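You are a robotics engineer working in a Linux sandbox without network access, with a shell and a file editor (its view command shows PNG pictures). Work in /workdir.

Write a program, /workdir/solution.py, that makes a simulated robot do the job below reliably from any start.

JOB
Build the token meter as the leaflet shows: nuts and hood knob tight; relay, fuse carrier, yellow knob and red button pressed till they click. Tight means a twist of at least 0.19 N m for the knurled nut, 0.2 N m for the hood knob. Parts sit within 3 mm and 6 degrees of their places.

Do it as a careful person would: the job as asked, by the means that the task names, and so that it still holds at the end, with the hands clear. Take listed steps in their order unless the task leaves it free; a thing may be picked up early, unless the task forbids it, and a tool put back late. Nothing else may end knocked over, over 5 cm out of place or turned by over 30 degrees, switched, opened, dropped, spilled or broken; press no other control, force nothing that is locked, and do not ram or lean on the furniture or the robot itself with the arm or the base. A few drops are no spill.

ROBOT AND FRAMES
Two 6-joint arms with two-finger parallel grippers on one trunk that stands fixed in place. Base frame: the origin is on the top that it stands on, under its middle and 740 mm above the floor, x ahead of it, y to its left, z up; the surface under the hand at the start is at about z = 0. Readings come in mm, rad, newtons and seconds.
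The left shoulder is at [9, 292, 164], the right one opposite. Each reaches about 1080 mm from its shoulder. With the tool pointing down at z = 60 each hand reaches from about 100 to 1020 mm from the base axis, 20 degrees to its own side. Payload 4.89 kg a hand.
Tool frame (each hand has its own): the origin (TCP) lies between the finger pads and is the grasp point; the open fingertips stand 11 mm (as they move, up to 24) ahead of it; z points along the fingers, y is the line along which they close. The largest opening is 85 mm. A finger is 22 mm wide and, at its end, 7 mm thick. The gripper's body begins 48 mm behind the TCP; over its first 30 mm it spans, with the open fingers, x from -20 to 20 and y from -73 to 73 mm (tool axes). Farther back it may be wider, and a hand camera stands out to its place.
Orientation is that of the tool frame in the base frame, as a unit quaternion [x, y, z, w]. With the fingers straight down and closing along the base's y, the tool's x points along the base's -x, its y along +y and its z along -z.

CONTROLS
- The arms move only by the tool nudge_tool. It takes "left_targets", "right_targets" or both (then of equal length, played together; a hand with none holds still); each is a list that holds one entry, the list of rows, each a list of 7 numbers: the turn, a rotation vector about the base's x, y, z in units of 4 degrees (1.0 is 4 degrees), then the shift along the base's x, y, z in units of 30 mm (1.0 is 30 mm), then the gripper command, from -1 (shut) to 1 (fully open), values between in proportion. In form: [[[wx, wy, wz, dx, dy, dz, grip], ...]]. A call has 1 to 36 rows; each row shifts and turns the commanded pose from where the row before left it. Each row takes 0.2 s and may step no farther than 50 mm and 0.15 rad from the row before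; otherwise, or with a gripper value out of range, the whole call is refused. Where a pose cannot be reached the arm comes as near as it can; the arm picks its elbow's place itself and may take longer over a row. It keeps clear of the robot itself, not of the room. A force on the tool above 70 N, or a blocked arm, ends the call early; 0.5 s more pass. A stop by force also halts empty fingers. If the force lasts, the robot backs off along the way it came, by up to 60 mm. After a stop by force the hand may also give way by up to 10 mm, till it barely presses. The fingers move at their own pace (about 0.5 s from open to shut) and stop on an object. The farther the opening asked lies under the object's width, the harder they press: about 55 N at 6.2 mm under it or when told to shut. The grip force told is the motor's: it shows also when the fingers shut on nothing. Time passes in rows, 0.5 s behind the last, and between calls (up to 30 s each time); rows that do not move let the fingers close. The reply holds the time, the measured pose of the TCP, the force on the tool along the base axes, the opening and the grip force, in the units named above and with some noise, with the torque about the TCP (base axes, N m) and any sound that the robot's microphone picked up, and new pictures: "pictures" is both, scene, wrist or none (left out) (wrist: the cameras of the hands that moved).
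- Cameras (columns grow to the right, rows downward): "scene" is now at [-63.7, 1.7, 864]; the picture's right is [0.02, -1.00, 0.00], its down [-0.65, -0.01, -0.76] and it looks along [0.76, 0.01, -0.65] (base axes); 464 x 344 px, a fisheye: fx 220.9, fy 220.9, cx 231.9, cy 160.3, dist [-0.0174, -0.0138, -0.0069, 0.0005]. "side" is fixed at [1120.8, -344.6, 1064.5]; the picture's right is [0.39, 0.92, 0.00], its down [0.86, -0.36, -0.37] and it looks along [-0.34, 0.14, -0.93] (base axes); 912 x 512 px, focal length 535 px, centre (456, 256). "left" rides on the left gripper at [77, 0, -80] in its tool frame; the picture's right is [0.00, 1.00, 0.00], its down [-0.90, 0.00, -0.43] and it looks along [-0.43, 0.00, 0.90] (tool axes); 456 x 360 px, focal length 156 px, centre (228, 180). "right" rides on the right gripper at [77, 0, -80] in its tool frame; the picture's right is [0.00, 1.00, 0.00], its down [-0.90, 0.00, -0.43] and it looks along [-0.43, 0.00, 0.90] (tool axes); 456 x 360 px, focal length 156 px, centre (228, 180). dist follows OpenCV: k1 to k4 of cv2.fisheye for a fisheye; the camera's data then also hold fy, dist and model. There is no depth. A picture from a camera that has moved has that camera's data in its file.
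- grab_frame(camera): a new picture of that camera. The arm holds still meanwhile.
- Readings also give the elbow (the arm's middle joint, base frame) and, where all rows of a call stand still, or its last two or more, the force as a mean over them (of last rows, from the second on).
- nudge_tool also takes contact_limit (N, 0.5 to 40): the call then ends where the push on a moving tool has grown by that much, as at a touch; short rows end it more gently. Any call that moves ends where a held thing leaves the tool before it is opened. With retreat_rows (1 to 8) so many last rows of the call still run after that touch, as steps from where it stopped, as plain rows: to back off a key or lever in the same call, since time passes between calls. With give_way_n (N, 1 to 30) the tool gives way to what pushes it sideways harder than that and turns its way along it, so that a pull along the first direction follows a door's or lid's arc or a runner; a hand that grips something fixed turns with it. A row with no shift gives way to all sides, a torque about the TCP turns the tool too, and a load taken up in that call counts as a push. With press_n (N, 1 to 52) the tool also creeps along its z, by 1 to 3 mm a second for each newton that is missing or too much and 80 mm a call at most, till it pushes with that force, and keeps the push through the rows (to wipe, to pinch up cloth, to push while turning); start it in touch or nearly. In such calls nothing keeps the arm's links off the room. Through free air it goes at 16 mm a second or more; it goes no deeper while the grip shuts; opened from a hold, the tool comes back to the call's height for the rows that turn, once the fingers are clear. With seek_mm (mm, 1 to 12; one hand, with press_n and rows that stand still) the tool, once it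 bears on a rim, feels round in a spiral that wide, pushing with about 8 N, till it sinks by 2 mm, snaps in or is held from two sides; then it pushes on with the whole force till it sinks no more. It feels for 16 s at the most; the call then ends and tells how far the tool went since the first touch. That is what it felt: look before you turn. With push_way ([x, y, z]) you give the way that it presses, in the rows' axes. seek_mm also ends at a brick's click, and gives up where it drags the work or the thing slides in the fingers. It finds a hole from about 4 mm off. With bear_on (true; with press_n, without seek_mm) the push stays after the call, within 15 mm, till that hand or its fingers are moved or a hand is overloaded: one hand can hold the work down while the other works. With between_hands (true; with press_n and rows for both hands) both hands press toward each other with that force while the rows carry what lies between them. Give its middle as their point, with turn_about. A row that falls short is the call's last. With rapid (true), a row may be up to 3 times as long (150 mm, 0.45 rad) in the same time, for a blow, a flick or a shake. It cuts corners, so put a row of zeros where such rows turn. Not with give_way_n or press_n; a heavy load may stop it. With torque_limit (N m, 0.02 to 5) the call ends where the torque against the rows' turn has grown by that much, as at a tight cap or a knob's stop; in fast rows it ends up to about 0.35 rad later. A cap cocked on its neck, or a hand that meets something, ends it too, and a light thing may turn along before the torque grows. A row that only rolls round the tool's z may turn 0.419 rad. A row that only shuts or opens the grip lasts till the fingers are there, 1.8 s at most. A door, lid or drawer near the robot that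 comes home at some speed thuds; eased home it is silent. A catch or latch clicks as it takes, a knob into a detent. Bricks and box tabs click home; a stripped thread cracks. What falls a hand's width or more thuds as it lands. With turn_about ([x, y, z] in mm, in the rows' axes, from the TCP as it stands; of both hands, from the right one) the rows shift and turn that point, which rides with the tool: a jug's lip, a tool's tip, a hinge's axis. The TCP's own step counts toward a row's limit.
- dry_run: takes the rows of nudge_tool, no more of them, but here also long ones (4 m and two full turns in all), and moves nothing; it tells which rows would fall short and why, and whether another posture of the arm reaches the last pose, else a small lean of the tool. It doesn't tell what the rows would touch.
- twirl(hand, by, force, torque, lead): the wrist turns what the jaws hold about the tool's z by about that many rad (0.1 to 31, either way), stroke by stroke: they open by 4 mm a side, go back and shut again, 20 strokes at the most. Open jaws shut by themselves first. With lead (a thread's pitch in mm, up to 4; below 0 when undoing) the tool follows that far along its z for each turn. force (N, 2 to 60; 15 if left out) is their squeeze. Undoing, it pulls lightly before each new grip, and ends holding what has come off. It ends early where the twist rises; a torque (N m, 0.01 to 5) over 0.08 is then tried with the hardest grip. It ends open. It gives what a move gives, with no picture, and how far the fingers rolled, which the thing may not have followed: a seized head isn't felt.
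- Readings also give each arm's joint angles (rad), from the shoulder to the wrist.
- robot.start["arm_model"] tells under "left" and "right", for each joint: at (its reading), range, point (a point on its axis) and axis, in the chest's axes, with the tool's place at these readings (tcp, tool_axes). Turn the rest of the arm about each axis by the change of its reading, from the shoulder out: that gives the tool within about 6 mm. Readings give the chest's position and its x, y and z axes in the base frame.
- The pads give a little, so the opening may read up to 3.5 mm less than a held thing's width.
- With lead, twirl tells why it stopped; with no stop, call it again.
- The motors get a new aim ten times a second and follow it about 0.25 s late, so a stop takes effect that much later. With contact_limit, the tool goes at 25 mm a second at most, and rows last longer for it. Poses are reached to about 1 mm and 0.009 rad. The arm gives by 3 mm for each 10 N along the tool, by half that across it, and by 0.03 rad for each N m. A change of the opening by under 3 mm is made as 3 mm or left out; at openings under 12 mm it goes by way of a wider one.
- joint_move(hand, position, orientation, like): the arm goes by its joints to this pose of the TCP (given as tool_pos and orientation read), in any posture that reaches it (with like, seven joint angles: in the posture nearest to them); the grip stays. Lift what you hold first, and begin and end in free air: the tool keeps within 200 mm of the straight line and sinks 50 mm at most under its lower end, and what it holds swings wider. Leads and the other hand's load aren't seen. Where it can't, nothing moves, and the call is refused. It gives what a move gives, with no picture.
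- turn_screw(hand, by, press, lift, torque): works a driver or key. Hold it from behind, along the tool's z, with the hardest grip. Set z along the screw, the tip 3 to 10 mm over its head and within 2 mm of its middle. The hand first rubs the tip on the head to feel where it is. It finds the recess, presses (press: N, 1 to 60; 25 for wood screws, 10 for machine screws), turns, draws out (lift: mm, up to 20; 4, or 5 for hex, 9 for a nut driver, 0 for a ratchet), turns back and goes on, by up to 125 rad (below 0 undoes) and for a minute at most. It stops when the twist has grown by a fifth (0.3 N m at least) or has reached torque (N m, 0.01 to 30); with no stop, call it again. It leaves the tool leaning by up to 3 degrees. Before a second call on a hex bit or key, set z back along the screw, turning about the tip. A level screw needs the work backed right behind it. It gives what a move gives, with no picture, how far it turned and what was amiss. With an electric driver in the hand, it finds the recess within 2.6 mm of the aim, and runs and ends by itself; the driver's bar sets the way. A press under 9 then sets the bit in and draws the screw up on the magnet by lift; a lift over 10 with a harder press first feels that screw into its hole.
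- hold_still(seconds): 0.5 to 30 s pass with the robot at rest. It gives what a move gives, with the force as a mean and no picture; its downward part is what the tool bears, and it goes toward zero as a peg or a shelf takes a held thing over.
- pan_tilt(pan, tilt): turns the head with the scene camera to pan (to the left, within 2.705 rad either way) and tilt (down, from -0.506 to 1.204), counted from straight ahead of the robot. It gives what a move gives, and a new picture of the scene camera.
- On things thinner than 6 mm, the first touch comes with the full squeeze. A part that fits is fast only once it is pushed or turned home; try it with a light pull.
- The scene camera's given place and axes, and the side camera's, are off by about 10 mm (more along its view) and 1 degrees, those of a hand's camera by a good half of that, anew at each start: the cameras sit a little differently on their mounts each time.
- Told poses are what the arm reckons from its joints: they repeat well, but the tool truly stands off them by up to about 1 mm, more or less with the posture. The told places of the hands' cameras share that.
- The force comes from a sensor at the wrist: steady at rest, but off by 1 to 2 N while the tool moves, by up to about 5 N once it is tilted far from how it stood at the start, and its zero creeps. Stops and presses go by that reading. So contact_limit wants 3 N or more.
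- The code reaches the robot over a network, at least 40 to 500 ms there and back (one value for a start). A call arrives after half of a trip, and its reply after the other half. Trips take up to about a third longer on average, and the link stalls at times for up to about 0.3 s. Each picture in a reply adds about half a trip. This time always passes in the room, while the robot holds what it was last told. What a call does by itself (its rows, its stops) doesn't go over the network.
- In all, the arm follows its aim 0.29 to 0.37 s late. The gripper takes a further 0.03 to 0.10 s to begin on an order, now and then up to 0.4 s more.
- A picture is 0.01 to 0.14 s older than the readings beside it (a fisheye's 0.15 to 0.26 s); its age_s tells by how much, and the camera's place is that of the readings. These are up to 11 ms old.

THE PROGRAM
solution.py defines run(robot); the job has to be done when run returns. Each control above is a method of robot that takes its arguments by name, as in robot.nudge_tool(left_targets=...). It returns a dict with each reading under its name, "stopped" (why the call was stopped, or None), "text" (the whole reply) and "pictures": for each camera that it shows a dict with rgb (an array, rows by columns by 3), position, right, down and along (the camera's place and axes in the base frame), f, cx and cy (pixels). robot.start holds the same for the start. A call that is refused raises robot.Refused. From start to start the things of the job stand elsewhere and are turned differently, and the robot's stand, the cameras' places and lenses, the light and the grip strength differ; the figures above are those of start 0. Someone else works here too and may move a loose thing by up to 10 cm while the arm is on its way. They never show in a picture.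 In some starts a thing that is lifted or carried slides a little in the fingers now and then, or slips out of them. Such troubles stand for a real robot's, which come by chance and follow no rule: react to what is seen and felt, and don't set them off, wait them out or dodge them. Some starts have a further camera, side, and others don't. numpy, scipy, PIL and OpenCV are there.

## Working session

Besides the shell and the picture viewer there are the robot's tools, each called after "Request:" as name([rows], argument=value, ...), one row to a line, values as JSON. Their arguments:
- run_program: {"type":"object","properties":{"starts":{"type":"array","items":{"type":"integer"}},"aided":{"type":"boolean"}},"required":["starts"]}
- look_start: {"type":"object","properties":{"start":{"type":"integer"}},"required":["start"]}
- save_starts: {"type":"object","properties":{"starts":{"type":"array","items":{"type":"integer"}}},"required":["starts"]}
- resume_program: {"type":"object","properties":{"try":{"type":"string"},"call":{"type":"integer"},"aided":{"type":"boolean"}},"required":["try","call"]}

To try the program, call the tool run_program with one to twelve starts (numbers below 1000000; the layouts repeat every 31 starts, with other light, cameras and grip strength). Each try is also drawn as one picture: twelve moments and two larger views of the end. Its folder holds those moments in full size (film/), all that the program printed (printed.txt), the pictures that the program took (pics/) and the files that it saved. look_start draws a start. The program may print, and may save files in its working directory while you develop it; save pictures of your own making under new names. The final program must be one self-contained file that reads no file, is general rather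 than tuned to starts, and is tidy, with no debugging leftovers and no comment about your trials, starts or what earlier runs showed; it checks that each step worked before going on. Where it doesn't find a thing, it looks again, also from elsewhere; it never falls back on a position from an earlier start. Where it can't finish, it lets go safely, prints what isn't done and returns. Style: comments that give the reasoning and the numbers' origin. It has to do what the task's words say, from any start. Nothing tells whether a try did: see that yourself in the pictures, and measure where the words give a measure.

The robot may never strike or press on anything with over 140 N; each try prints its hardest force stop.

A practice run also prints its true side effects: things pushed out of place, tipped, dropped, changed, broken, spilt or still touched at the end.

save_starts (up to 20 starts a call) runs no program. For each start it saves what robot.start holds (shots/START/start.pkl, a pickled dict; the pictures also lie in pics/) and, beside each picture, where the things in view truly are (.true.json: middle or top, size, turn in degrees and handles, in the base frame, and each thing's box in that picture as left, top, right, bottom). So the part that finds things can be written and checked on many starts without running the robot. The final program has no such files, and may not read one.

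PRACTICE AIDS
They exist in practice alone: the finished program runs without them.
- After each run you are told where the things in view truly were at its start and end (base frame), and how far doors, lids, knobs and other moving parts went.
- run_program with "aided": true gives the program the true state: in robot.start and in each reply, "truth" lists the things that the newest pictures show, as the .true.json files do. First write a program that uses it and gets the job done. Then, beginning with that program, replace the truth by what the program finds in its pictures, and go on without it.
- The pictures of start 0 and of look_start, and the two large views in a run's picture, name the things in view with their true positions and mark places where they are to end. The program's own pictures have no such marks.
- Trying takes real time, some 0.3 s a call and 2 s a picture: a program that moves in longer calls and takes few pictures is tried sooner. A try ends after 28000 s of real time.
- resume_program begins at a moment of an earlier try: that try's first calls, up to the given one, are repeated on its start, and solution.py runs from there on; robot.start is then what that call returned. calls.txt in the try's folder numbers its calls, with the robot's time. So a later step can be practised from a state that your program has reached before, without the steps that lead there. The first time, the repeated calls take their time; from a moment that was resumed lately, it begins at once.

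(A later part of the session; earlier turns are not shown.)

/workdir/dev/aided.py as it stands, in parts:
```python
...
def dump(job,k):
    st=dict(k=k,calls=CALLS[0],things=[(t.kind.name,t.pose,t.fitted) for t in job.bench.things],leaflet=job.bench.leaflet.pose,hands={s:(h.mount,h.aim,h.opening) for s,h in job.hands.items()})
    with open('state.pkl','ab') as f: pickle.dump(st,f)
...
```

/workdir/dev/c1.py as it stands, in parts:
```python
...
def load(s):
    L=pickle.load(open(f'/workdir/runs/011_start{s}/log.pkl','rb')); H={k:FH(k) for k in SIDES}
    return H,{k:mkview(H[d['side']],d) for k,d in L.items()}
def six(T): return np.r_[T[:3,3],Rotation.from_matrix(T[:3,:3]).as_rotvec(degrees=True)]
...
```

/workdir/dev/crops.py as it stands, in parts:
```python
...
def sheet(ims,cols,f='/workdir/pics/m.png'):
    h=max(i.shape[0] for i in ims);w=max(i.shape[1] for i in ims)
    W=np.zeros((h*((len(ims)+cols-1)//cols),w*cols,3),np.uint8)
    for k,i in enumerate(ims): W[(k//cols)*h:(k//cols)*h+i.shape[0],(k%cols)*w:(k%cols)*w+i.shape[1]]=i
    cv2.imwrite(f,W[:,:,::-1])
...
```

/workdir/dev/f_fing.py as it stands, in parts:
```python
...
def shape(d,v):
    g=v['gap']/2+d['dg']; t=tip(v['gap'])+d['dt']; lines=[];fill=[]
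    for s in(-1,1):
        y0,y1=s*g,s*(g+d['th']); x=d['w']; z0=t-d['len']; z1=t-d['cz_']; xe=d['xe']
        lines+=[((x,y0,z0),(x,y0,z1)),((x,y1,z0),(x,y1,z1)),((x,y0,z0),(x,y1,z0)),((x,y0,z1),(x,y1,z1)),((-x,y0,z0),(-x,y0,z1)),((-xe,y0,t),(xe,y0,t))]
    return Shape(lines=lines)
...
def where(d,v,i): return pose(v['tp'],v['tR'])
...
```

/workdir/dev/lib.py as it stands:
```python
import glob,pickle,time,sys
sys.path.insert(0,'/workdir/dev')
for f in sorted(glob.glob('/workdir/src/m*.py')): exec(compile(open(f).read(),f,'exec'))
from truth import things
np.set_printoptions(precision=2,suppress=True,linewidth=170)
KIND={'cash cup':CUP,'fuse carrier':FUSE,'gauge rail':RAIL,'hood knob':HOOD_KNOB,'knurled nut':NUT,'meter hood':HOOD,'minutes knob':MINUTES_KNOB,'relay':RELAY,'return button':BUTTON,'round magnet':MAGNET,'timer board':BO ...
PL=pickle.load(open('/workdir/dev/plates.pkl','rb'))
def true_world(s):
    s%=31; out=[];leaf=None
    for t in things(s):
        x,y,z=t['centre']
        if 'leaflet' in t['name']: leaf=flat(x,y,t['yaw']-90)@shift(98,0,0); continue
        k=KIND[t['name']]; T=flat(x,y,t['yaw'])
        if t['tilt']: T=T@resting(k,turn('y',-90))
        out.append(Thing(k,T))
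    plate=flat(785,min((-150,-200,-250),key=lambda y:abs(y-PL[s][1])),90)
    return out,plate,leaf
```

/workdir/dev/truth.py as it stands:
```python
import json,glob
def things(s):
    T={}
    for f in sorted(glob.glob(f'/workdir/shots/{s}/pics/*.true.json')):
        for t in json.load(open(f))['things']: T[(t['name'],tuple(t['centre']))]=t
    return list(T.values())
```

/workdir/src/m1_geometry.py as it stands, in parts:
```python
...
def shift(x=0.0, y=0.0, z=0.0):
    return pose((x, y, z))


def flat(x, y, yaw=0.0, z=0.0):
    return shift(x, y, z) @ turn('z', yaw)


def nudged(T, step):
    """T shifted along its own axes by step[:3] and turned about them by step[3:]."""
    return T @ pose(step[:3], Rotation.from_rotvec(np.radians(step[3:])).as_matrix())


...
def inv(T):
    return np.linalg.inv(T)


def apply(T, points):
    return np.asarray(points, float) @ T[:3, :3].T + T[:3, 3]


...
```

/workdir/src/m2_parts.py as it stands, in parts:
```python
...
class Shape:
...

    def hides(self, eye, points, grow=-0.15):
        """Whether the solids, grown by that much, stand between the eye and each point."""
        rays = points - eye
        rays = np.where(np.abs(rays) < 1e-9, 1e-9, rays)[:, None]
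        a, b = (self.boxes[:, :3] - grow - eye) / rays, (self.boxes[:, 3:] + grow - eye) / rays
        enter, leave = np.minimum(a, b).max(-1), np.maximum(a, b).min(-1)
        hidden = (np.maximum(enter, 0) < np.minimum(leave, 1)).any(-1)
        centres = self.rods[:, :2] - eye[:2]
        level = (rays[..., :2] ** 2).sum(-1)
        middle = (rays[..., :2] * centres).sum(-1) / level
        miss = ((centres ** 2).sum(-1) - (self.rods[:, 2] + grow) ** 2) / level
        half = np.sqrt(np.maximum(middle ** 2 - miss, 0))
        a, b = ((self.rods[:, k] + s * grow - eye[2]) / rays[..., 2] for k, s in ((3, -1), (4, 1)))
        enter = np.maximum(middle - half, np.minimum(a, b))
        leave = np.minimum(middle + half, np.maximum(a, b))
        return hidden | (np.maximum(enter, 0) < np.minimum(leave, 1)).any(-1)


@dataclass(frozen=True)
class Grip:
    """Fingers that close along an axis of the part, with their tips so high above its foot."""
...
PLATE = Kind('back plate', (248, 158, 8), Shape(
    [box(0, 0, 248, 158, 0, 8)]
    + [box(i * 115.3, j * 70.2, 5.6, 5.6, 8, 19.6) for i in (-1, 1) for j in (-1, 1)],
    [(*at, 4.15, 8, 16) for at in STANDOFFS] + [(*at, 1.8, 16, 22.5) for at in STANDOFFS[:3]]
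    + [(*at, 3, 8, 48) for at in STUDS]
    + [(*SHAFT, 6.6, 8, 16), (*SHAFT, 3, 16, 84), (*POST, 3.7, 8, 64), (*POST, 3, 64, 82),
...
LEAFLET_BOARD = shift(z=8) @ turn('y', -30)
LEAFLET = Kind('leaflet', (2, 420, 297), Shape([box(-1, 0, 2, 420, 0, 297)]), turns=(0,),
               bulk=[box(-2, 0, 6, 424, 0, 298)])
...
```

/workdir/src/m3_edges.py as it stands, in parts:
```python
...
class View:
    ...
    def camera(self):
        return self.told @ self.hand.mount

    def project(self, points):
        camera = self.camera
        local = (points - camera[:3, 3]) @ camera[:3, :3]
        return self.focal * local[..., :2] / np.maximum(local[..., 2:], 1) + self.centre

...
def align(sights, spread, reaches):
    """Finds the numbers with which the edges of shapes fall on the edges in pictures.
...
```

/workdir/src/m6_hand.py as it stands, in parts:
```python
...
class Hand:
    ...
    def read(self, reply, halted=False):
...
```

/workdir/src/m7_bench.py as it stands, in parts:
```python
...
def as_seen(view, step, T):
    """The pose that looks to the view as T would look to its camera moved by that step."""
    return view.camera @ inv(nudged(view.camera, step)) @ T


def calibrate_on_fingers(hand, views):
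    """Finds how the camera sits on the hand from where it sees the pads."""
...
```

View /workdir/pics/m.png

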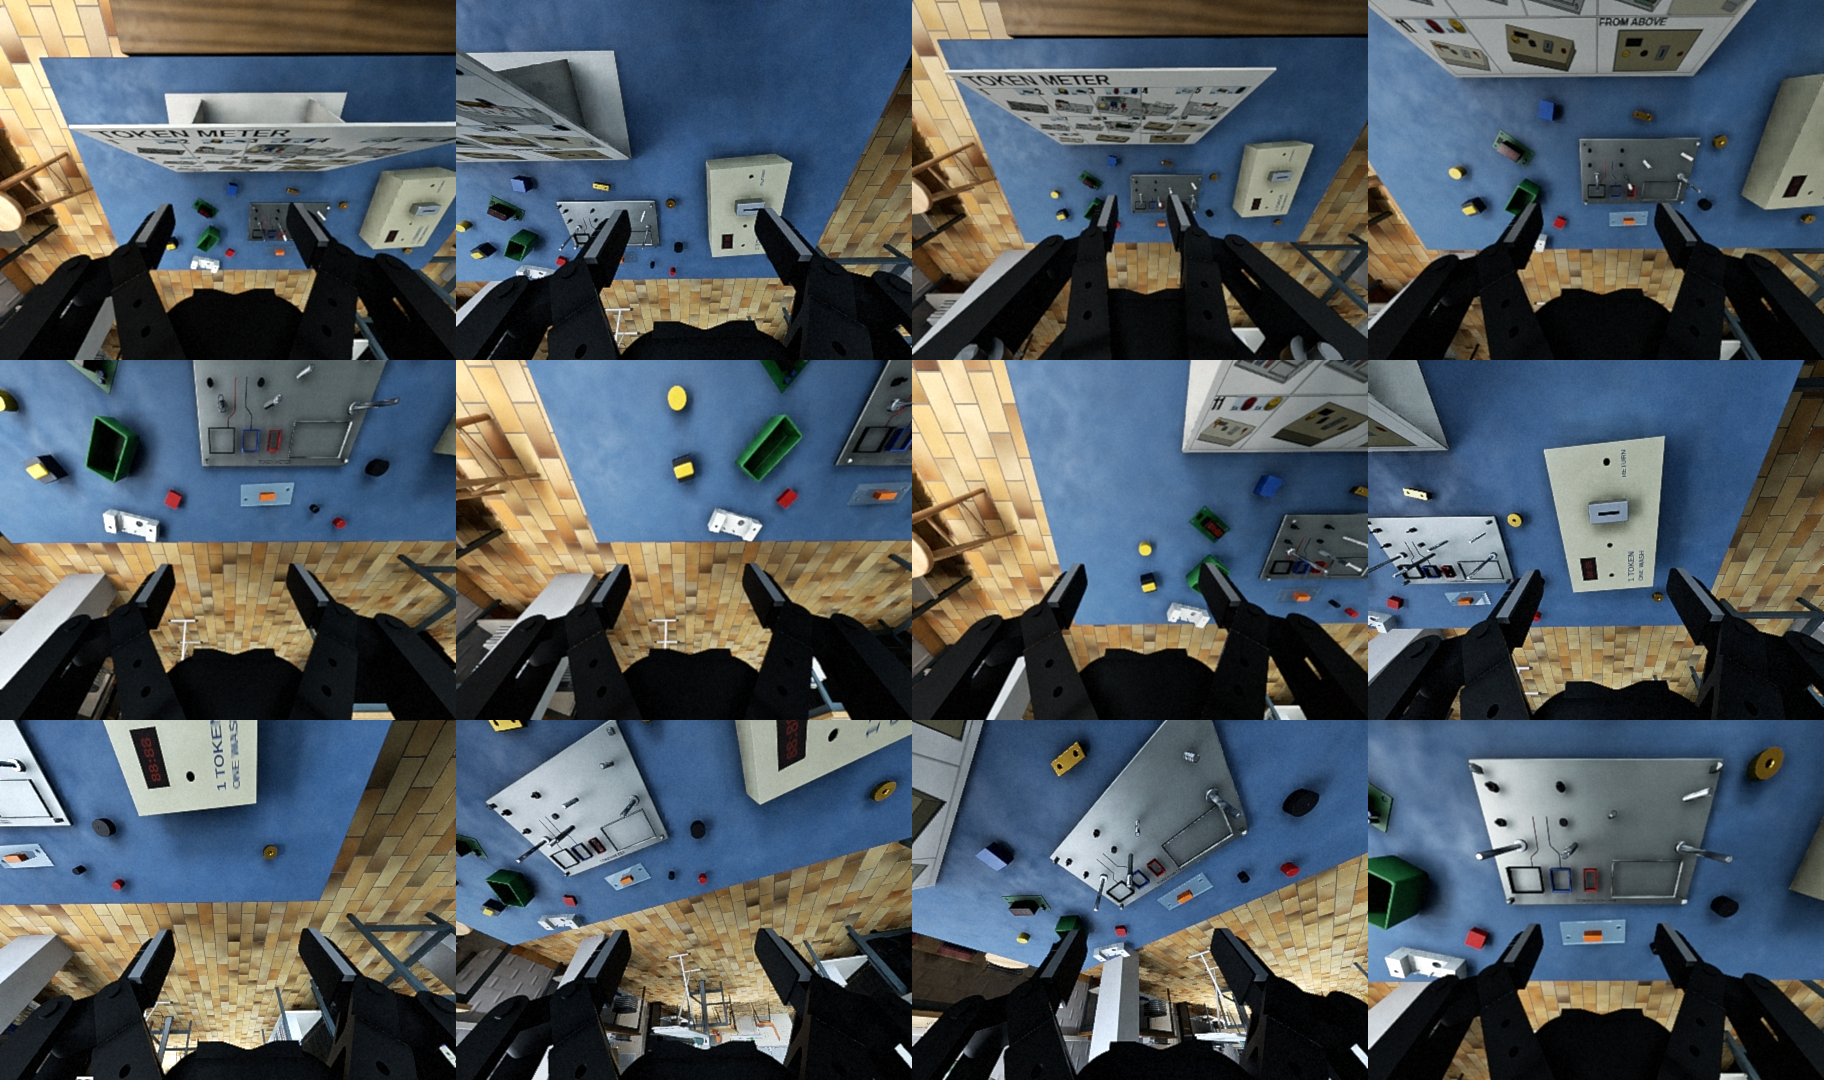

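View /workdir/start0/pics/000_scene.png

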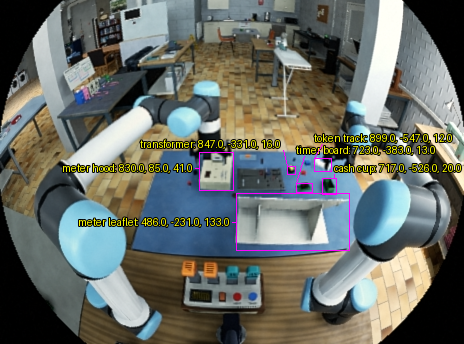

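```bash
cd /workdir && python3 - <<'E'
import re
p='src/m2_parts.py'; s=open(p).read()
old=s[s.index("    def hides(self, eye, points, grow=-0.15):"):s.index("@dataclass(frozen=True)\nclass Grip")]
new='''    def depths(self, eye, rays, grow=0.0):
        """After how many of its lengths each ray from the eye meets each solid, grown by that much."""
        rays = np.where(np.abs(rays) < 1e-9, 1e-9, rays)[:, None]
        a, b = (self.boxes[:, :3] - grow - eye) / rays, (self.boxes[:, 3:] + grow - eye) / rays
        centres = self.rods[:, :2] - eye[:2]
        level = (rays[..., :2] ** 2).sum(-1)
        middle = (rays[..., :2] * centres).sum(-1) / level
        miss = ((centres ** 2).sum(-1) - (self.rods[:, 2] + grow) ** 2) / level
        half = np.sqrt(np.maximum(middle ** 2 - miss, 0))
        c, d = ((self.rods[:, k] + s * grow - eye[2]) / rays[..., 2] for k, s in ((3, -1), (4, 1)))
        enter = np.c_[np.minimum(a, b).max(-1), np.maximum(middle - half, np.minimum(c, d))]
        leave = np.c_[np.maximum(a, b).min(-1), np.minimum(middle + half, np.maximum(c, d))]
        return np.where(np.maximum(enter, 0) < leave, enter, np.inf)

    def hides(self, eye, points, grow=-0.15):
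        """Whether the solids stand between the eye and each point."""
        return (self.depths(eye, points - eye, grow) < 1).any(-1)


'''
s=s.replace(old,new); open(p,'w').write(s)
E
cat > dev/surv.py <<'E'
# cache: calibrated survey views + refined true things for run 011
from c1 import *
import os
def note(*a): pass
import lib; lib.note=note
def calibrated(s):
    H,V=load(s); W,plate,leaf=true_world(s); f=f'/workdir/dev/cache_{s}.pkl'
    if os.path.exists(f):
        m,plate,poses=pickle.load(open(f,'rb'))
        for k in H: H[k].mount=m[k]
        for t,T in zip(W,poses): t.pose=T
    else:
        calibrate_on_fingers(H['right'],[V['startright'],V['leaf']]); calibrate_on_fingers(H['left'],[V['startleft'],V['fingerL']])
        pv=[V[f'P{k}'] for k in range(7)]; h=H['right']; best=[]
        for dx,dy in itertools.product((-6,0,6),(-6,0,6)):
            p=shift(dx,dy)@plate
            x,q=align(lambda x:[(v,PLATE.shape,p@flat(*x),[(v.tool,v.fingers)]) for v in pv[:1]],[8,8,3],(6,4,2)); best.append((q,p@flat(*x)))
        plate=max(best,key=lambda b:b[0])[1]
        x,q=align(lambda x:[(v,PLATE.shape,as_seen(v,x[:6],plate@flat(*x[6:9])),[(v.tool,v.fingers)]) for v in pv],[8,8,12,.6,.6,.6,5,5,2],(4,3,2,1.5,1.5)); h.mount=nudged(h.mount,x[:6]); plate=plate@flat(*x[6:9])
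        print(s,q,six(plate))
        pickle.dump(({k:H[k].mount for k in H},plate,[t.pose for t in W]),open(f,'wb'))
    return H,V,W,plate,leaf
if __name__=='__main__':
    for s in range(12): calibrated(s)
E
export OMP_NUM_THREADS=1 OPENBLAS_NUM_THREADS=1; cd dev && time python3 surv.py
```

```text
Traceback (most recent call last):
  File "/workdir/dev/surv.py", line 24, in <module>
    for s in range(12): calibrated(s)
                        ~~~~~~~~~~^^^
  File "/workdir/dev/surv.py", line 13, in calibrated
    calibrate_on_fingers(H['right'],[V['startright'],V['leaf']]); calibrate_on_fingers(H['left'],[V['startleft'],V['fingerL']])
    ~~~~~~~~~~~~~~~~~~~~^^^^^^^^^^^^^^^^^^^^^^^^^^^^^^^^^^^^^^^^
  File "/workdir/src/m7_bench.py", line 22, in calibrate_on_fingers
    note('mount', hand.side, six(hand.mount), share)  #D
                             ^^^
NameError: name 'six' is not defined

real	0m2.228s
user	0m2.144s
sys	0m0.064s
```

```bash
cd /workdir/dev && cat >> lib.py <<'E'
def six(T): return np.r_[T[:3,3],Rotation.from_matrix(T[:3,:3]).as_rotvec(degrees=True)]
VERBOSE=[False]
def note(*a):
    if VERBOSE[0]: print(*[round(float(x),2) if isinstance(x,(float,np.floating)) else x for x in a])
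def keep(*a,**k): pass
E
sed -i '/^def note/d;/^import lib; lib.note/d' surv.py; export OMP_NUM_THREADS=1 OPENBLAS_NUM_THREADS=1; time python3 surv.py
```

```text
0 0.8099365566240352 [ 784.55 -149.63    0.      0.      0.     90.21]
1 0.658049811128313 [ 784.54 -249.54    0.      0.      0.     90.45]
2 0.8030813520152518 [ 785.8  -201.04    0.      0.      0.     89.92]
3 0.7414327923987664 [ 785.37 -149.82    0.      0.      0.     89.86]
4 0.8026613792407983 [ 784.31 -150.51    0.      0.      0.     89.9 ]
5 0.8024897334948917 [ 785.31 -249.83    0.      0.      0.     89.97]
6 0.7883006526001909 [ 784.76 -149.62    0.      0.      0.     90.27]
7 0.7440567021362474 [ 784.32 -199.86    0.      0.      0.     90.02]
8 0.6755041356527391 [ 784.63 -249.95    0.      0.      0.     90.3 ]
9 0.7743090139358138 [ 784.83 -151.08    0.      0.      0.     90.08]
10 0.7913303773424315 [ 785.03 -149.36    0.      0.      0.     89.99]
11 0.7067979026182909 [ 784.44 -150.43    0.      0.      0.     90.11]
real	0m59.100s
user	0m58.626s
sys	0m0.340s
```

```bash
cd /workdir/dev && cat > col.py <<'E'
from surv import *
def pix_rays(v):
    u,w=np.meshgrid(np.arange(456)+.5,np.arange(360)+.5)
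    return np.stack([(u-228)/v.focal,(w-180)/v.focal,0*u+1],-1)@v.camera[:3,:3].T
def labels(v,things):
    R=pix_rays(v); eye=v.camera[:3,3]; lab=np.full((360,456),-1); dep=np.full((360,456),np.inf); names=[]
    d=-eye[2]/np.minimum(R[...,2],-1e-6); G=eye+R*d[...,None]
    m=(G[...,0]>600)&(G[...,0]<1015)&(G[...,1]>-700)&(G[...,1]<330); lab[m]=0; names.append('mat')
    for name,sh,T in things:
        b=inv(T); e=apply(b,eye); 
        if name not in('fingers','leaflet'):
            c=apply(T,[(x,y,z) for x in(-130,130) for y in (-85,85) for z in (0,90)] if name in('back plate','hood') else [(x,y,z) for x in(-52,52) for y in (-25,25) for z in (0,42)])
            uv=v.project(c); lo=np.clip(uv.min(0),0,(456,360)).astype(int); hi=np.clip(uv.max(0),0,(456,360)).astype(int)
        else: lo,hi=(0,0),(456,360)
        sl=(slice(lo[1],hi[1]),slice(lo[0],hi[0])); r=R[sl]
        if r.size==0: continue
        D=sh.depths(e,r.reshape(-1,3)@b[:3,:3].T,2 if name=='fingers' else 0); k=D.argmin(1).reshape(r.shape[:2]); D=D.min(1).reshape(r.shape[:2])
        if name in('fingers','back plate','cash cup','token track'): k*=0
        w=D<dep[sl]; dep[sl][w]=D[w]; lab[sl][w]=len(names)+k[w]; names+=[f'{name}{j}' for j in range(k.max()+1)]
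    return lab,names
if __name__=='__main__':
  out={}; rng=np.random.default_rng(0)
  for s in range(12):
    H,V,W,plate,leaf=calibrated(s)
    for key in ['R0','R1','R2','R3','L0','L1','P0','P6']:
        v=V[key]; lab,names=labels(v,[('fingers',v.fingers,v.tool),('leaflet',LEAFLET.shape,leaf@LEAFLET_BOARD),('back plate',PLATE.shape,plate)]+[(t.kind.name,t.kind.shape,t.pose) for t in W])
        if (lab==0).sum()<500: continue
        mat=np.median(v.rgb[lab==0],0)
        for j,n in enumerate(names):
            m=cv2.erode((lab==j).astype(np.uint8),np.ones((7,7) if j==0 else (3,3),np.uint8))>0
            px=v.rgb[m]
            if len(px)>3: px=px[rng.permutation(len(px))[:400]]; out.setdefault(n,[]).append((s,key,mat,px))
  pickle.dump(out,open('colours.pkl','wb'))
  for n,L in out.items(): print(n,len(L),np.median([np.median(l[3],0) for l in L],0),np.percentile([np.median(l[3],0) for l in L],[5,95],0).ravel())
E
export OMP_NUM_THREADS=1 OPENBLAS_NUM_THREADS=1; time python3 col.py; python3 -c "import matplotlib; print(matplotlib.__version__)"
```

```text
mat 96 [ 97.  148.  190.5] [ 66.25 101.75 142.62 137.5  187.5  230.62]
fingers0 96 [27. 33. 37.] [10.75 14.   17.   40.12 48.   52.5 ]
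leaflet0 38 [142.   154.75 157.5 ] [104.92 110.25 120.08 192.2  203.1  210.07]
back plate0 96 [111.   130.5  134.25] [ 63.75  73.75  77.75 221.   231.5  234.25]
timer board0 56 [44.5  98.25 65.5 ] [ 13.5   52.    32.5  119.25 161.25 150.25]
timer board1 51 [36. 19. 20.] [  1.    3.    1.5 187.  193.  201. ]
transformer0 56 [10.5 24.  42. ] [ 2.75  6.5  15.5  53.88 62.62 72.25]
transformer1 54 [249. 245. 139.] [217.6  209.65  78.6  255.   255.   215.4 ]
token track0 79 [239.5 246.  245. ] [161.8  179.   189.25 254.   255.   255.  ]
gauge rail0 65 [105.   90.   40.5] [ 38.2  38.   12.2 246.  240.  225.8]
magnet0 64 [ 5.   18.75 32.5 ] [ 0.    6.08 16.3  34.7  51.85 70.55]
track cover0 74 [219.5 154.5  74. ] [150.15  80.95  42.   250.35 203.2  136.75]
cash cup0 59 [28.  89.5 54.5] [  2.9   21.6    8.8   49.25 133.8   85.25]
hood0 66 [183.   192.5  178.75] [ 75.    84.62  78.   244.25 247.75 239.  ]
hood1 25 [165. 176. 187.] [ 75.   86.2  79.4 207.9 223.8 238.4]
relay0 62 [ 55.25 128.5  210.  ] [ 11.3   49.2  117.2  168.97 212.75 252.95]
fuse carrier0 65 [193.  50.  52.] [ 88.6  15.2  20.6 252.8 190.  195.6]
knurled nut1 117 [107.  91.  39.] [ 59.8  53.4  18.  243.2 231.8 173.4]
yellow knob0 49 [240.5 233.  115. ] [100.4  94.3  29.  254.  254.8 202.8]
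timer board2 28 [24.  36.  37.5] [  0.    11.18   4.55  92.32 104.8  110.05]
hood knob0 58 [18.  28.5 38.5] [ 5.42  8.43 14.7  63.45 73.3  84.3 ]
red button0 48 [147.25  39.    44.5 ] [ 88.15  13.53  19.18 207.65  79.25  82.15]
timer board3 21 [ 9.  20.  34.5] [  0.    2.    4.   75.   88.  120.5]
timer board4 20 [11.  27.5 41.5] [  0.     0.     4.9   79.5   96.   127.33]
real	0m54.769s
user	0m49.693s
sys	0m4.953s
Traceback (most recent call last):
  File "<string>", line 1, in <module>
    import matplotlib; print(matplotlib.__version__)
    ^^^^^^^^^^^^^^^^^
ModuleNotFoundError: No module named 'matplotlib'
```

```bash
cd /workdir/dev && cat > col2.py <<'E'
from surv import *
out=pickle.load(open('colours.pkl','rb'))
def feat(px,mat):
    L=np.log(px+40); M=np.log(mat+40)
    return np.c_[L[:,0]-L[:,1],L[:,1]-L[:,2],L.mean(1)-M.mean()]
ims=[]
for n in ['mat','relay0','back plate0','hood0','leaflet0','token track0','timer board0','cash cup0','timer board1','transformer0','magnet0','hood knob0','transformer1','yellow knob0','knurled nut1','gauge rail0','track cover0','fuse carrier0','red button0','fingers0']:
    im=np.full((200,400,3),128,np.uint8); im[:,200]=0; im[100,:]=90; im[:,70]=90; im[:,300]=90
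    for s,key,mat,px in out[n]:
        F=feat(px,mat)
        x=np.clip(F[:,0]*90+70,0,199).astype(int); y=np.clip(100-F[:,1]*90,0,199).astype(int); im[y,x]=px
        x=np.clip(F[:,2]*60+300,201,399).astype(int); im[y,x]=px
    cv2.putText(im,n,(2,12),0,.45,(255,255,0)); ims.append(im)
sheet(ims,4)
E
python3 col2.py
```

```text
(no output)
```

View /workdir/pics/m.png

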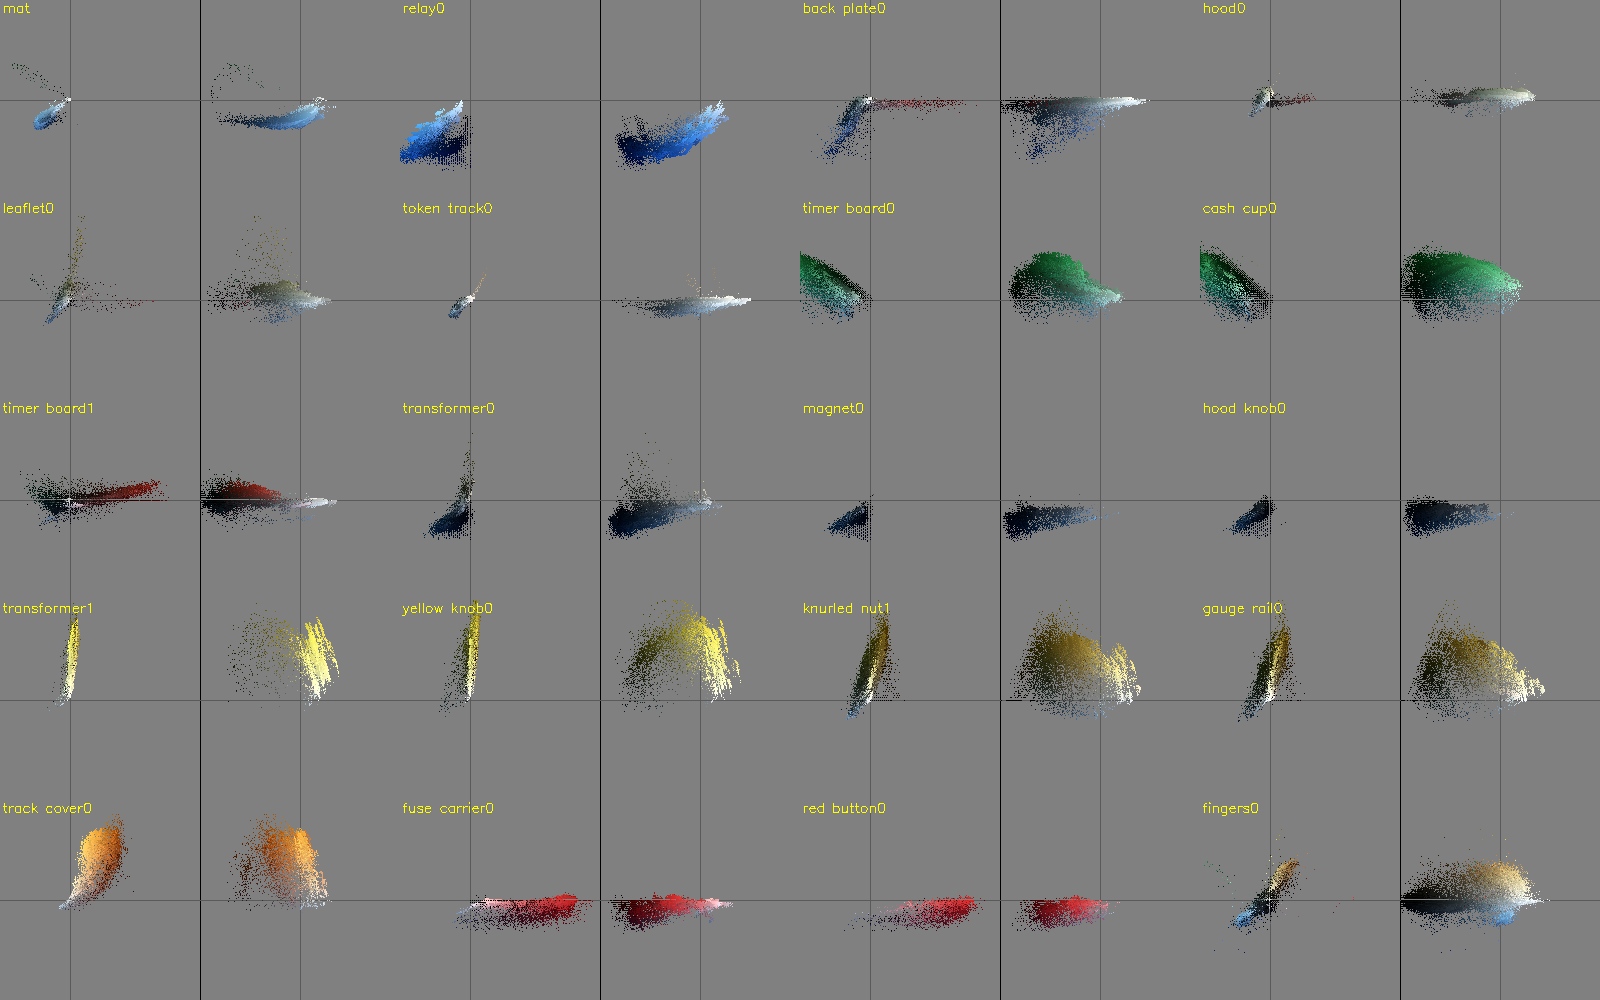

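```bash
cd /workdir/runs && grep -l "pop" 016_start*/log.txt; for f in $(grep -l "pop" 016_start*/log.txt | head -2); do echo $f; grep -B9 -A4 "pop" $f | cut -c1-210; done; grep -h "heard: pop" 016_start*/text.txt | head -3; grep -h -A12 "nudge_tool {'press_n': 50}" 016_start2/text.txt | tail -16 | cut -c1-250
```

```text
016_start0/log.txt
016_start12/log.txt
016_start5/log.txt
016_start0/log.txt
[368] held [ 0.29 -0.22 -1.62  0.11  0.12  0.27]
[369]     nudge r 8  t 1496.3 [600.6, -545.5, 70.9] F [1.3, 0.7, -1.2] gap 24.8 54.2  
[370]     nudge r 36  t 1504.4 [725.4, -331.6, 135.9] F [0.8, 0.2, -0.9] gap 24.8 54.0  
[371]     nudge r 18 {'pictures': 'wrist'} t 1508.8 [780.2, -237.2, 114.5] F [-6.1, -0.6, 21.7] gap 24.8 54.0  
[371] in hand yellow knob [-0.19 -0.03 -0.02  0.03  0.53  0.  ] 0.81
[371]    sunk [-0.23] 0.81
[371] meter [-0.14 -3.81  0.14  0.34] 0.82 [ 783.13 -149.43    1.22    0.      0.     88.99]
[372]     nudge r 2  t 1510.2 [783.3, -238.0, 99.5] F [-3.3, -0.3, 7.9] gap 24.8 54.0  ['heard: snap']
[373]     nudge r 1  t 1511.3 [781.2, -237.0, 104.2] F [2.3, 4.2, -20.4] gap 24.8 53.3  
[374]     nudge r 1  t 1512.3 [782.9, -239.0, 127.8] F [0.6, 0.6, -0.6] gap 24.8 54.0  ['heard: pop']
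[375]     nudge r 1  t 1513.3 [781.5, -237.7, 122.3] F [1.5, 0.7, -0.5] gap 24.8 54.6  
[375] settle 2 [-0.08  0.    1.35] 0.33
[376]     nudge r 12 {'contact_limit': 5} t 1515.7 [781.5, -237.9, 110.8] F [0.4, 0.2, -1.0] gap 24.8 53.8 the force on the tool changed by as much as was asked 
[376] lowered [-0.08 -0.2   6.85]
016_start12/log.txt
[392]     nudge r 2  t 1500.9 [657.7, -260.0, 30.1] F [-0.4, -0.6, 1.0] gap 24.2 60.0  
[392] held [ 0.17  0.07 -0.17  0.1   0.13 -0.24]
[393]     nudge r 8  t 1503.3 [657.5, -259.7, 70.3] F [-0.3, -0.2, -0.1] gap 24.2 59.7  
[394]     nudge r 16 {'pictures': 'wrist'} t 1507.4 [784.6, -239.3, 102.1] F [-3.2, -0.8, 5.1] gap 24.2 59.4  
[394] in hand yellow knob [-2.47 -0.19  3.01 -0.04  0.06  0.  ] 0.76
[394]    sunk [0.59] 0.47
[394] meter [-0.35  0.29  0.06  0.08] 0.58 [ 784.2  -151.23    0.42    0.      0.     90.49]
[395]     nudge r 2  t 1508.8 [784.1, -239.5, 100.8] F [-7.6, -1.5, 17.8] gap 24.2 59.7  ['heard: snap']
[396]     nudge r 1  t 1509.8 [784.2, -239.5, 100.8] F [-2.9, 0.3, -13.1] gap 24.2 59.8  
[397]     nudge r 1  t 1511.0 [786.2, -239.4, 121.6] F [-0.1, -0.2, 0.1] gap 24.2 59.4  ['heard: pop']
[398]     nudge r 1  t 1512.0 [785.0, -239.2, 119.1] F [-0.4, -0.5, 0.0] gap 24.2 59.8  
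[398] settle 2 [0.05 0.14 0.41] 0.48
[399]     nudge r 11 {'contact_limit': 5} t 1514.8 [784.9, -239.0, 102.3] F [-0.6, -0.2, 1.9] gap 24.2 59.5 the force on the tool changed by as much as was asked 
[399] lowered [-0.05  0.34  0.61]
heard: pop
heard: pop
heard: pop
right_orientation: [-0.7, 0.714, -0.001, 0.0]
right_ft_force: [-13.9, -4.9, 49.8]
--
[443] nudge_tool {'press_n': 50} time_s: 1738.5
left_tool_pos: [499.8, 448.5, 382.0]
left_orientation: [0.002, 1.0, -0.003, 0.0]
left_ft_force: [0.8, 0.5, 0.2]
left_mean force: [0.65, 0.34, 0.28]
left_moment: [-0.07, 0.1, 0.02]
left_finger_gap: 24.8
left_grip_force: 0.0
left_joint angles: [-0.375, -0.164, 0.0, 1.63, 1.464, 1.567, -0.379]
left_elbow: [-2.0, 388.1, 583.0]
right_tool_pos: [784.5, -289.6, 92.6]
right_orientation: [-0.699, 0.715, 0.001, 0.0]
right_ft_force: [-16.4, -1.4, 49.8]
```

```bash
cd /workdir/runs && grep -A24 "^\[394\]" 016_start12/text.txt | cut -c1-220 | grep -v left_; sed -n '/STEP 14/,$p' 016_start12/log.txt | cut -c1-200 | head -22; grep -n "^ *39[2-5]" 016_start12/calls.txt | cut -c1-300
```

```text
[394] nudge_tool {'pictures': 'wrist'} time_s: 1507.4
right_tool_pos: [784.6, -239.3, 102.1]
right_orientation: [0.71, -0.704, 0.001, -0.001]
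right_ft_force: [-3.2, -0.8, 5.1]
right_moment: [0.01, -0.04, 0.01]
right_finger_gap: 24.2
right_grip_force: 59.4
right_joint angles: [0.065, 0.691, 0.0, 1.267, 1.962, 1.571, -1.517]
right_elbow: [330.0, -395.9, 492.0]
right joints allow a turn about the tool's z of: [4.538, -1.396]
chest position: [-0.2, -0.0, 163.9]
chest axes: [[1.0, 0.0, 0.0001], [0.0, 1.0, 0.0], [-0.0001, 0.0, 1.0]]
head pan, tilt: [-0.312, 1.169]
stops so far: 1, the hardest at 71 N
[395] nudge_tool {} time_s: 1508.8
[386] STEP 14 yellow knob
[386] plan yellow knob right 0 24.4 True [ 657. -259.    0.    0.    0.   61.] [ 785.13 -238.88   72.34   -0.      0.     15.43]
[387]     nudge r 17 {'pictures': 'wrist'} t 1485.3 [702.4, -260.5, 154.8] F [0.2, -0.3, 0.6] gap 85.0 0.1  
[388]     nudge r 30 {'pictures': 'wrist'} t 1492.2 [610.3, -214.1, 52.8] F [-0.4, -0.2, 0.7] gap 85.0 0.0  
[388] refine yellow knob [-0.08 -1.08 -0.02  0.4 ] 0.99
[389]     nudge r 11 {'pictures': 'wrist'} t 1495.3 [657.4, -259.6, 43.1] F [-0.2, -0.2, 1.1] gap 55.4 0.0  
[389] refine yellow knob [-0.22  0.   -0.02  0.82] 0.91
[390]     nudge r 1  t 1496.6 [657.3, -259.6, 43.2] F [-0.4, -0.1, 1.3] gap 33.9 0.0  
[390] settle 0 [ -0.5    0.18 -26.73] 0.29
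[391]     nudge r 7 {'contact_limit': 5} t 1498.8 [657.8, -260.0, 30.1] F [-0.5, -0.1, 1.0] gap 33.9 0.0  
[392]     nudge r 2  t 1500.9 [657.7, -260.0, 30.1] F [-0.4, -0.6, 1.0] gap 24.2 60.0  
[392] held [ 0.17  0.07 -0.17  0.1   0.13 -0.24]
[393]     nudge r 8  t 1503.3 [657.5, -259.7, 70.3] F [-0.3, -0.2, -0.1] gap 24.2 59.7  
[394]     nudge r 16 {'pictures': 'wrist'} t 1507.4 [784.6, -239.3, 102.1] F [-3.2, -0.8, 5.1] gap 24.2 59.4  
[394] in hand yellow knob [-2.47 -0.19  3.01 -0.04  0.06  0.  ] 0.76
[394]    sunk [0.59] 0.47
[394] meter [-0.35  0.29  0.06  0.08] 0.58 [ 784.2  -151.23    0.42    0.      0.     90.49]
[395]     nudge r 2  t 1508.8 [784.1, -239.5, 100.8] F [-7.6, -1.5, 17.8] gap 24.2 59.7  ['heard: snap']
[396]     nudge r 1  t 1509.8 [784.2, -239.5, 100.8] F [-2.9, 0.3, -13.1] gap 24.2 59.8  
[397]     nudge r 1  t 1511.0 [786.2, -239.4, 121.6] F [-0.1, -0.2, 0.1] gap 24.2 59.4  ['heard: pop']
[398]     nudge r 1  t 1512.0 [785.0, -239.2, 119.1] F [-0.4, -0.5, 0.0] gap 24.2 59.8  
[398] settle 2 [0.05 0.14 0.41] 0.48
392:392 1500.9 s nudge_tool
393:393 1503.3 s nudge_tool
394:394 1507.4 s nudge_tool
395:395 1508.8 s nudge_tool
```

```bash
cd /workdir/runs; for r in 016_start12 016_start2; do grep -B2 -A6 "press_n': 50" $r/log.txt | cut -c1-170 | grep -v "meter\|fitted" | head -36; done
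```

```text
[104]     nudge r 9 {'contact_limit': 5} t 298.7 [827.4, -195.1, 58.3] F [0.9, -0.7, 0.6] gap 19.9 60.6 the force on the tool changed by as much as was asked 
[104] lowered [-0.18  0.02  7.4 ]
[105]     nudge r 10 {'press_n': 50} t 301.5 [827.7, -195.0, 50.6] F [-16.6, -3.2, 50.7] gap 19.9 60.9  ['heard: snap']
[105] pressed [ 0.12  0.12 -0.3 ]
[106]     nudge r 6  t 303.5 [827.7, -195.0, 50.6] F [-5.7, -1.3, 17.2] gap 19.9 60.7  
[106] eased [ 0.12  0.12 -0.3 ]
[107]     nudge r 2  t 305.4 [827.7, -195.1, 50.6] F [0.2, -0.4, 0.9] gap 27.7 0.1  
[108]     nudge r 9  t 308.0 [827.5, -195.1, 86.1] F [0.3, -0.6, 0.1] gap 27.7 0.0  
[109]     nudge r 9 {'pictures': 'wrist'} t 310.6 [892.5, -195.1, 75.0] F [0.4, -0.3, 0.8] gap 84.6 0.1  
--
[146]     nudge r 9 {'contact_limit': 5} t 411.9 [827.8, -158.3, 55.3] F [0.7, -0.2, 1.2] gap 12.1 46.0 the force on the tool changed by as much as was asked 
[146] lowered [ 0.55 -0.18  6.56]
[147]     nudge r 10 {'press_n': 50} t 414.8 [828.4, -158.0, 47.1] F [-13.5, -4.4, 47.8] gap 12.1 46.3  ['heard: snap']
[147] pressed [ 1.15  0.12 -1.64]
[148]     nudge r 6  t 416.8 [828.4, -157.9, 47.1] F [-2.7, 0.5, 17.2] gap 12.1 46.6  
[148] eased [ 1.15  0.22 -1.64]
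[149]     nudge r 2  t 419.0 [828.4, -158.0, 47.1] F [-0.1, -0.3, 1.0] gap 18.7 0.2  
[150]     nudge r 10  t 421.8 [826.9, -158.1, 85.9] F [0.0, -0.5, 0.1] gap 18.7 0.0  
[151]     nudge r 9 {'pictures': 'wrist'} t 424.4 [891.1, -158.5, 73.0] F [-0.2, -0.1, 1.1] gap 85.0 0.0  
--
[381]     nudge r 11 {'contact_limit': 5} t 1469.4 [786.8, -50.8, 102.2] F [-0.4, -0.5, 1.3] gap 17.9 39.2 the force on the tool changed by as much as was asked 
[381] lowered [-0.03  0.05 -0.57]
[382]     nudge r 10 {'press_n': 50} t 1472.2 [786.4, -50.1, 92.6] F [-15.1, -2.4, 49.8] gap 17.9 39.9  ['heard: snap']
[382] pressed [ -0.43   0.75 -10.17]
[383]     nudge r 6  t 1474.2 [786.5, -50.1, 92.7] F [-8.3, -1.8, 19.0] gap 17.9 39.2  
[383] eased [ -0.33   0.75 -10.07]
[384]     nudge r 2  t 1476.3 [786.5, -50.1, 92.6] F [-0.4, -0.3, 0.7] gap 25.0 0.1  
[385]     nudge r 8  t 1478.7 [786.9, -50.6, 123.9] F [-0.7, -0.4, -0.1] gap 25.0 0.0  
[386]     nudge r 7 {'pictures': 'wrist'} t 1480.9 [786.6, 13.4, 127.3] F [-0.5, -0.6, 1.1] gap 85.0 0.1  
--
[399]     nudge r 11 {'contact_limit': 5} t 1514.8 [784.9, -239.0, 102.3] F [-0.6, -0.2, 1.9] gap 24.2 59.5 the force on the tool changed by as much as was asked 
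[399] lowered [-0.05  0.34  0.61]
[400]     nudge r 10 {'press_n': 50} t 1517.7 [784.8, -239.1, 92.6] F [-15.9, -2.8, 49.8] gap 24.2 59.7  ['heard: snap']
[400] pressed [-0.15  0.24 -9.09]
[401]     nudge r 6  t 1519.7 [784.7, -239.1, 92.6] F [-5.3, -1.1, 16.6] gap 24.2 59.3  
[401] eased [-0.25  0.24 -9.09]
[85]     nudge r 9 {'contact_limit': 5} t 270.9 [828.3, -246.3, 59.4] F [0.0, -0.1, -0.6] gap 19.9 61.5 the force on the tool changed by as much as was asked 
[85] lowered [0.57 0.06 7.87]
[86]     nudge r 10 {'press_n': 50} t 273.8 [828.3, -246.0, 51.3] F [-18.3, -2.1, 50.6] gap 19.9 61.9  ['heard: snap']
[86] pressed [ 0.57  0.36 -0.23]
[87]     nudge r 6  t 276.0 [828.3, -246.0, 51.3] F [-6.9, -0.6, 17.5] gap 19.9 61.8  
[87] eased [ 0.57  0.36 -0.23]
[88]     nudge r 2  t 278.0 [828.3, -246.1, 51.2] F [0.2, 0.3, 0.3] gap 27.6 0.1  
[89]     nudge r 9  t 280.8 [827.5, -246.0, 86.6] F [0.3, 0.3, -0.4] gap 27.6 0.0  
[90]     nudge r 9 {'pictures': 'wrist'} t 283.5 [892.3, -246.8, 76.7] F [-0.1, 0.2, 0.6] gap 84.8 0.1  
--
[127]     nudge r 9 {'contact_limit': 5} t 390.1 [827.9, -209.1, 55.2] F [0.9, 1.0, 0.0] gap 12.0 40.4 the force on the tool changed by as much as was asked 
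[127] lowered [0.42 0.48 6.41]
[128]     nudge r 10 {'press_n': 50} t 393.1 [829.7, -209.2, 40.9] F [-7.8, -0.2, 43.8] gap 12.0 40.2  ['heard: snap']
[128] pressed [ 2.22  0.38 -7.89]
[129]     nudge r 5  t 395.0 [829.7, -209.2, 40.9] F [1.0, 1.1, 15.9] gap 12.0 39.6  
[129] eased [ 2.22  0.38 -7.89]
[130]     nudge r 2  t 397.0 [829.7, -209.3, 40.7] F [0.2, 0.2, 0.6] gap 18.8 0.0  
[131]     nudge r 11  t 400.2 [827.6, -209.6, 85.6] F [0.2, 0.2, -0.2] gap 18.8 0.0  
[132]     nudge r 9 {'pictures': 'wrist'} t 403.0 [890.4, -211.0, 74.4] F [0.1, 0.1, 0.5] gap 85.2 0.1  
--
[410]     nudge r 2 {'contact_limit': 5} t 1648.1 [787.0, -100.5, 101.8] F [0.1, -0.1, 1.5] gap 18.0 42.0 the force on the tool changed by as much as was asked 
[410] lowered again [-1.75  1.19 -0.5 ]
[411]     nudge r 10 {'press_n': 50} t 1651.1 [786.7, -99.8, 92.9] F [-13.9, -4.9, 49.8] gap 18.0 42.4  ['heard: snap']
[411] pressed [-2.05  1.89 -9.4 ]
[412]     nudge r 6  t 1653.3 [786.8, -99.8, 92.9] F [-4.7, -1.9, 18.2] gap 18.0 42.2  
[412] eased [-1.95  1.89 -9.4 ]
[413]     nudge r 2  t 1655.5 [786.8, -99.8, 92.8] F [0.3, -0.6, 0.0] gap 24.8 0.0  
[414]     nudge r 8  t 1658.0 [786.9, -100.4, 123.7] F [-0.3, -0.5, -0.6] gap 24.8 0.0  
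[415]     nudge r 7 {'pictures': 'wrist'} t 1660.4 [789.8, -37.7, 126.5] F [0.2, -0.6, 0.2] gap 85.2 0.0  
--
[442]     nudge r 11 {'contact_limit': 5} t 1735.5 [784.2, -289.5, 102.3] F [0.6, -0.4, 1.2] gap 24.8 60.6 the force on the tool changed by as much as was asked 
[442] lowered [ 0.06 -0.14 -0.43]
[443]     nudge r 10 {'press_n': 50} t 1738.5 [784.5, -289.6, 92.6] F [-16.4, -1.4, 49.8] gap 24.8 60.4  ['heard: snap']
[443] pressed [  0.36  -0.24 -10.13]
[444]     nudge r 6  t 1740.7 [784.5, -289.6, 92.6] F [-6.0, -0.7, 16.1] gap 24.8 60.5  
[444] eased [  0.36  -0.24 -10.13]
```

```bash
cd /workdir/dev && cat > pa.py <<'E'
from surv import *
MAT = (97, 148, 190)
PAINTS = {
    'grey': ((35, 42, 45), (110, 128, 133), (250, 255, 255)),
    'white': ((110, 122, 126), (255, 255, 255)),
    'black': ((0, 2, 6), (6, 18, 34), (50, 60, 70)),
    'green': ((3, 20, 8), (15, 75, 35), (50, 135, 85), (120, 165, 150)),
    'blue': ((0, 12, 60), (10, 48, 135), (50, 122, 215), (160, 208, 253)),
    'red': ((70, 10, 15), (190, 40, 45), (253, 180, 190)),
    'orange': ((110, 55, 20), (225, 145, 55), (250, 205, 150)),
    'brass': ((35, 35, 12), (107, 88, 25), (225, 195, 100), (250, 245, 215)),
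    'yellow': ((70, 65, 15), (225, 215, 70), (255, 255, 190)),
}
def tones(rgb, mat):
    logs = np.log(np.asarray(rgb, np.float32) + 40)
    light = logs.mean(-1) - np.log(np.asarray(mat, np.float32) + 40).mean(-1)
    return np.stack([logs[..., 0] - logs[..., 1], logs[..., 1] - logs[..., 2], light / 3], -1)
def likeness(seen, wanted, width):
    miss = np.min([((seen - tone) ** 2).sum(-1) for tone in wanted], 0)
    return 1 / (1 + (miss / width ** 2) ** 2)
def maps(v):
    rgb=cv2.GaussianBlur(v.rgb,(3,3),0.6)
    t=tones(rgb,MAT)
    bluish=(t[...,0]<-0.08)&(t[...,1]<-0.08)&(t[...,1]>-0.45)&(t[...,2]>-0.2)
    mat=cv2.medianBlur(np.where(bluish[...,None],rgb,np.median(rgb[bluish],0)).astype(np.uint8),101).astype(np.float32)
    t=tones(rgb,mat)
    m=likeness(t,[tones(mat*s,mat) for s in (.3,.4,.5,.65,.8,1,1.1)],0.08)
    out={}
    for n,c in PAINTS.items():
        c=np.vstack([np.linspace(a,b,6) for a,b in zip(c,c[1:])])
        p=likeness(t,tones(c,MAT),0.14)
        out[n]=p*(1-m)-m-0.3*(1-p)*(1-m)
    return mat,m,out
if __name__=='__main__':
    ims=[]
    for s,key in [(0,'R0'),(1,'R0'),(5,'R1'),(8,'R0'),(9,'R3')]:
        H,V,W,plate,leaf=calibrated(s); v=V[key]; t0=time.time(); mat,m,E=maps(v); print(time.time()-t0)
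        g=lambda e:np.repeat((127+127*e)[...,None],3,-1).astype(np.uint8)
        ims+=[i[:260] for i in [v.rgb.astype(np.uint8),g(E['blue']),g(E['black']),g(E['grey'])]]
    sheet(ims,4)
E
export OMP_NUM_THREADS=1 OPENBLAS_NUM_THREADS=1; python3 pa.py
```

```text
0.5566785335540771
0.5354042053222656
0.5211377143859863
0.5036115646362305
0.5048072338104248
```

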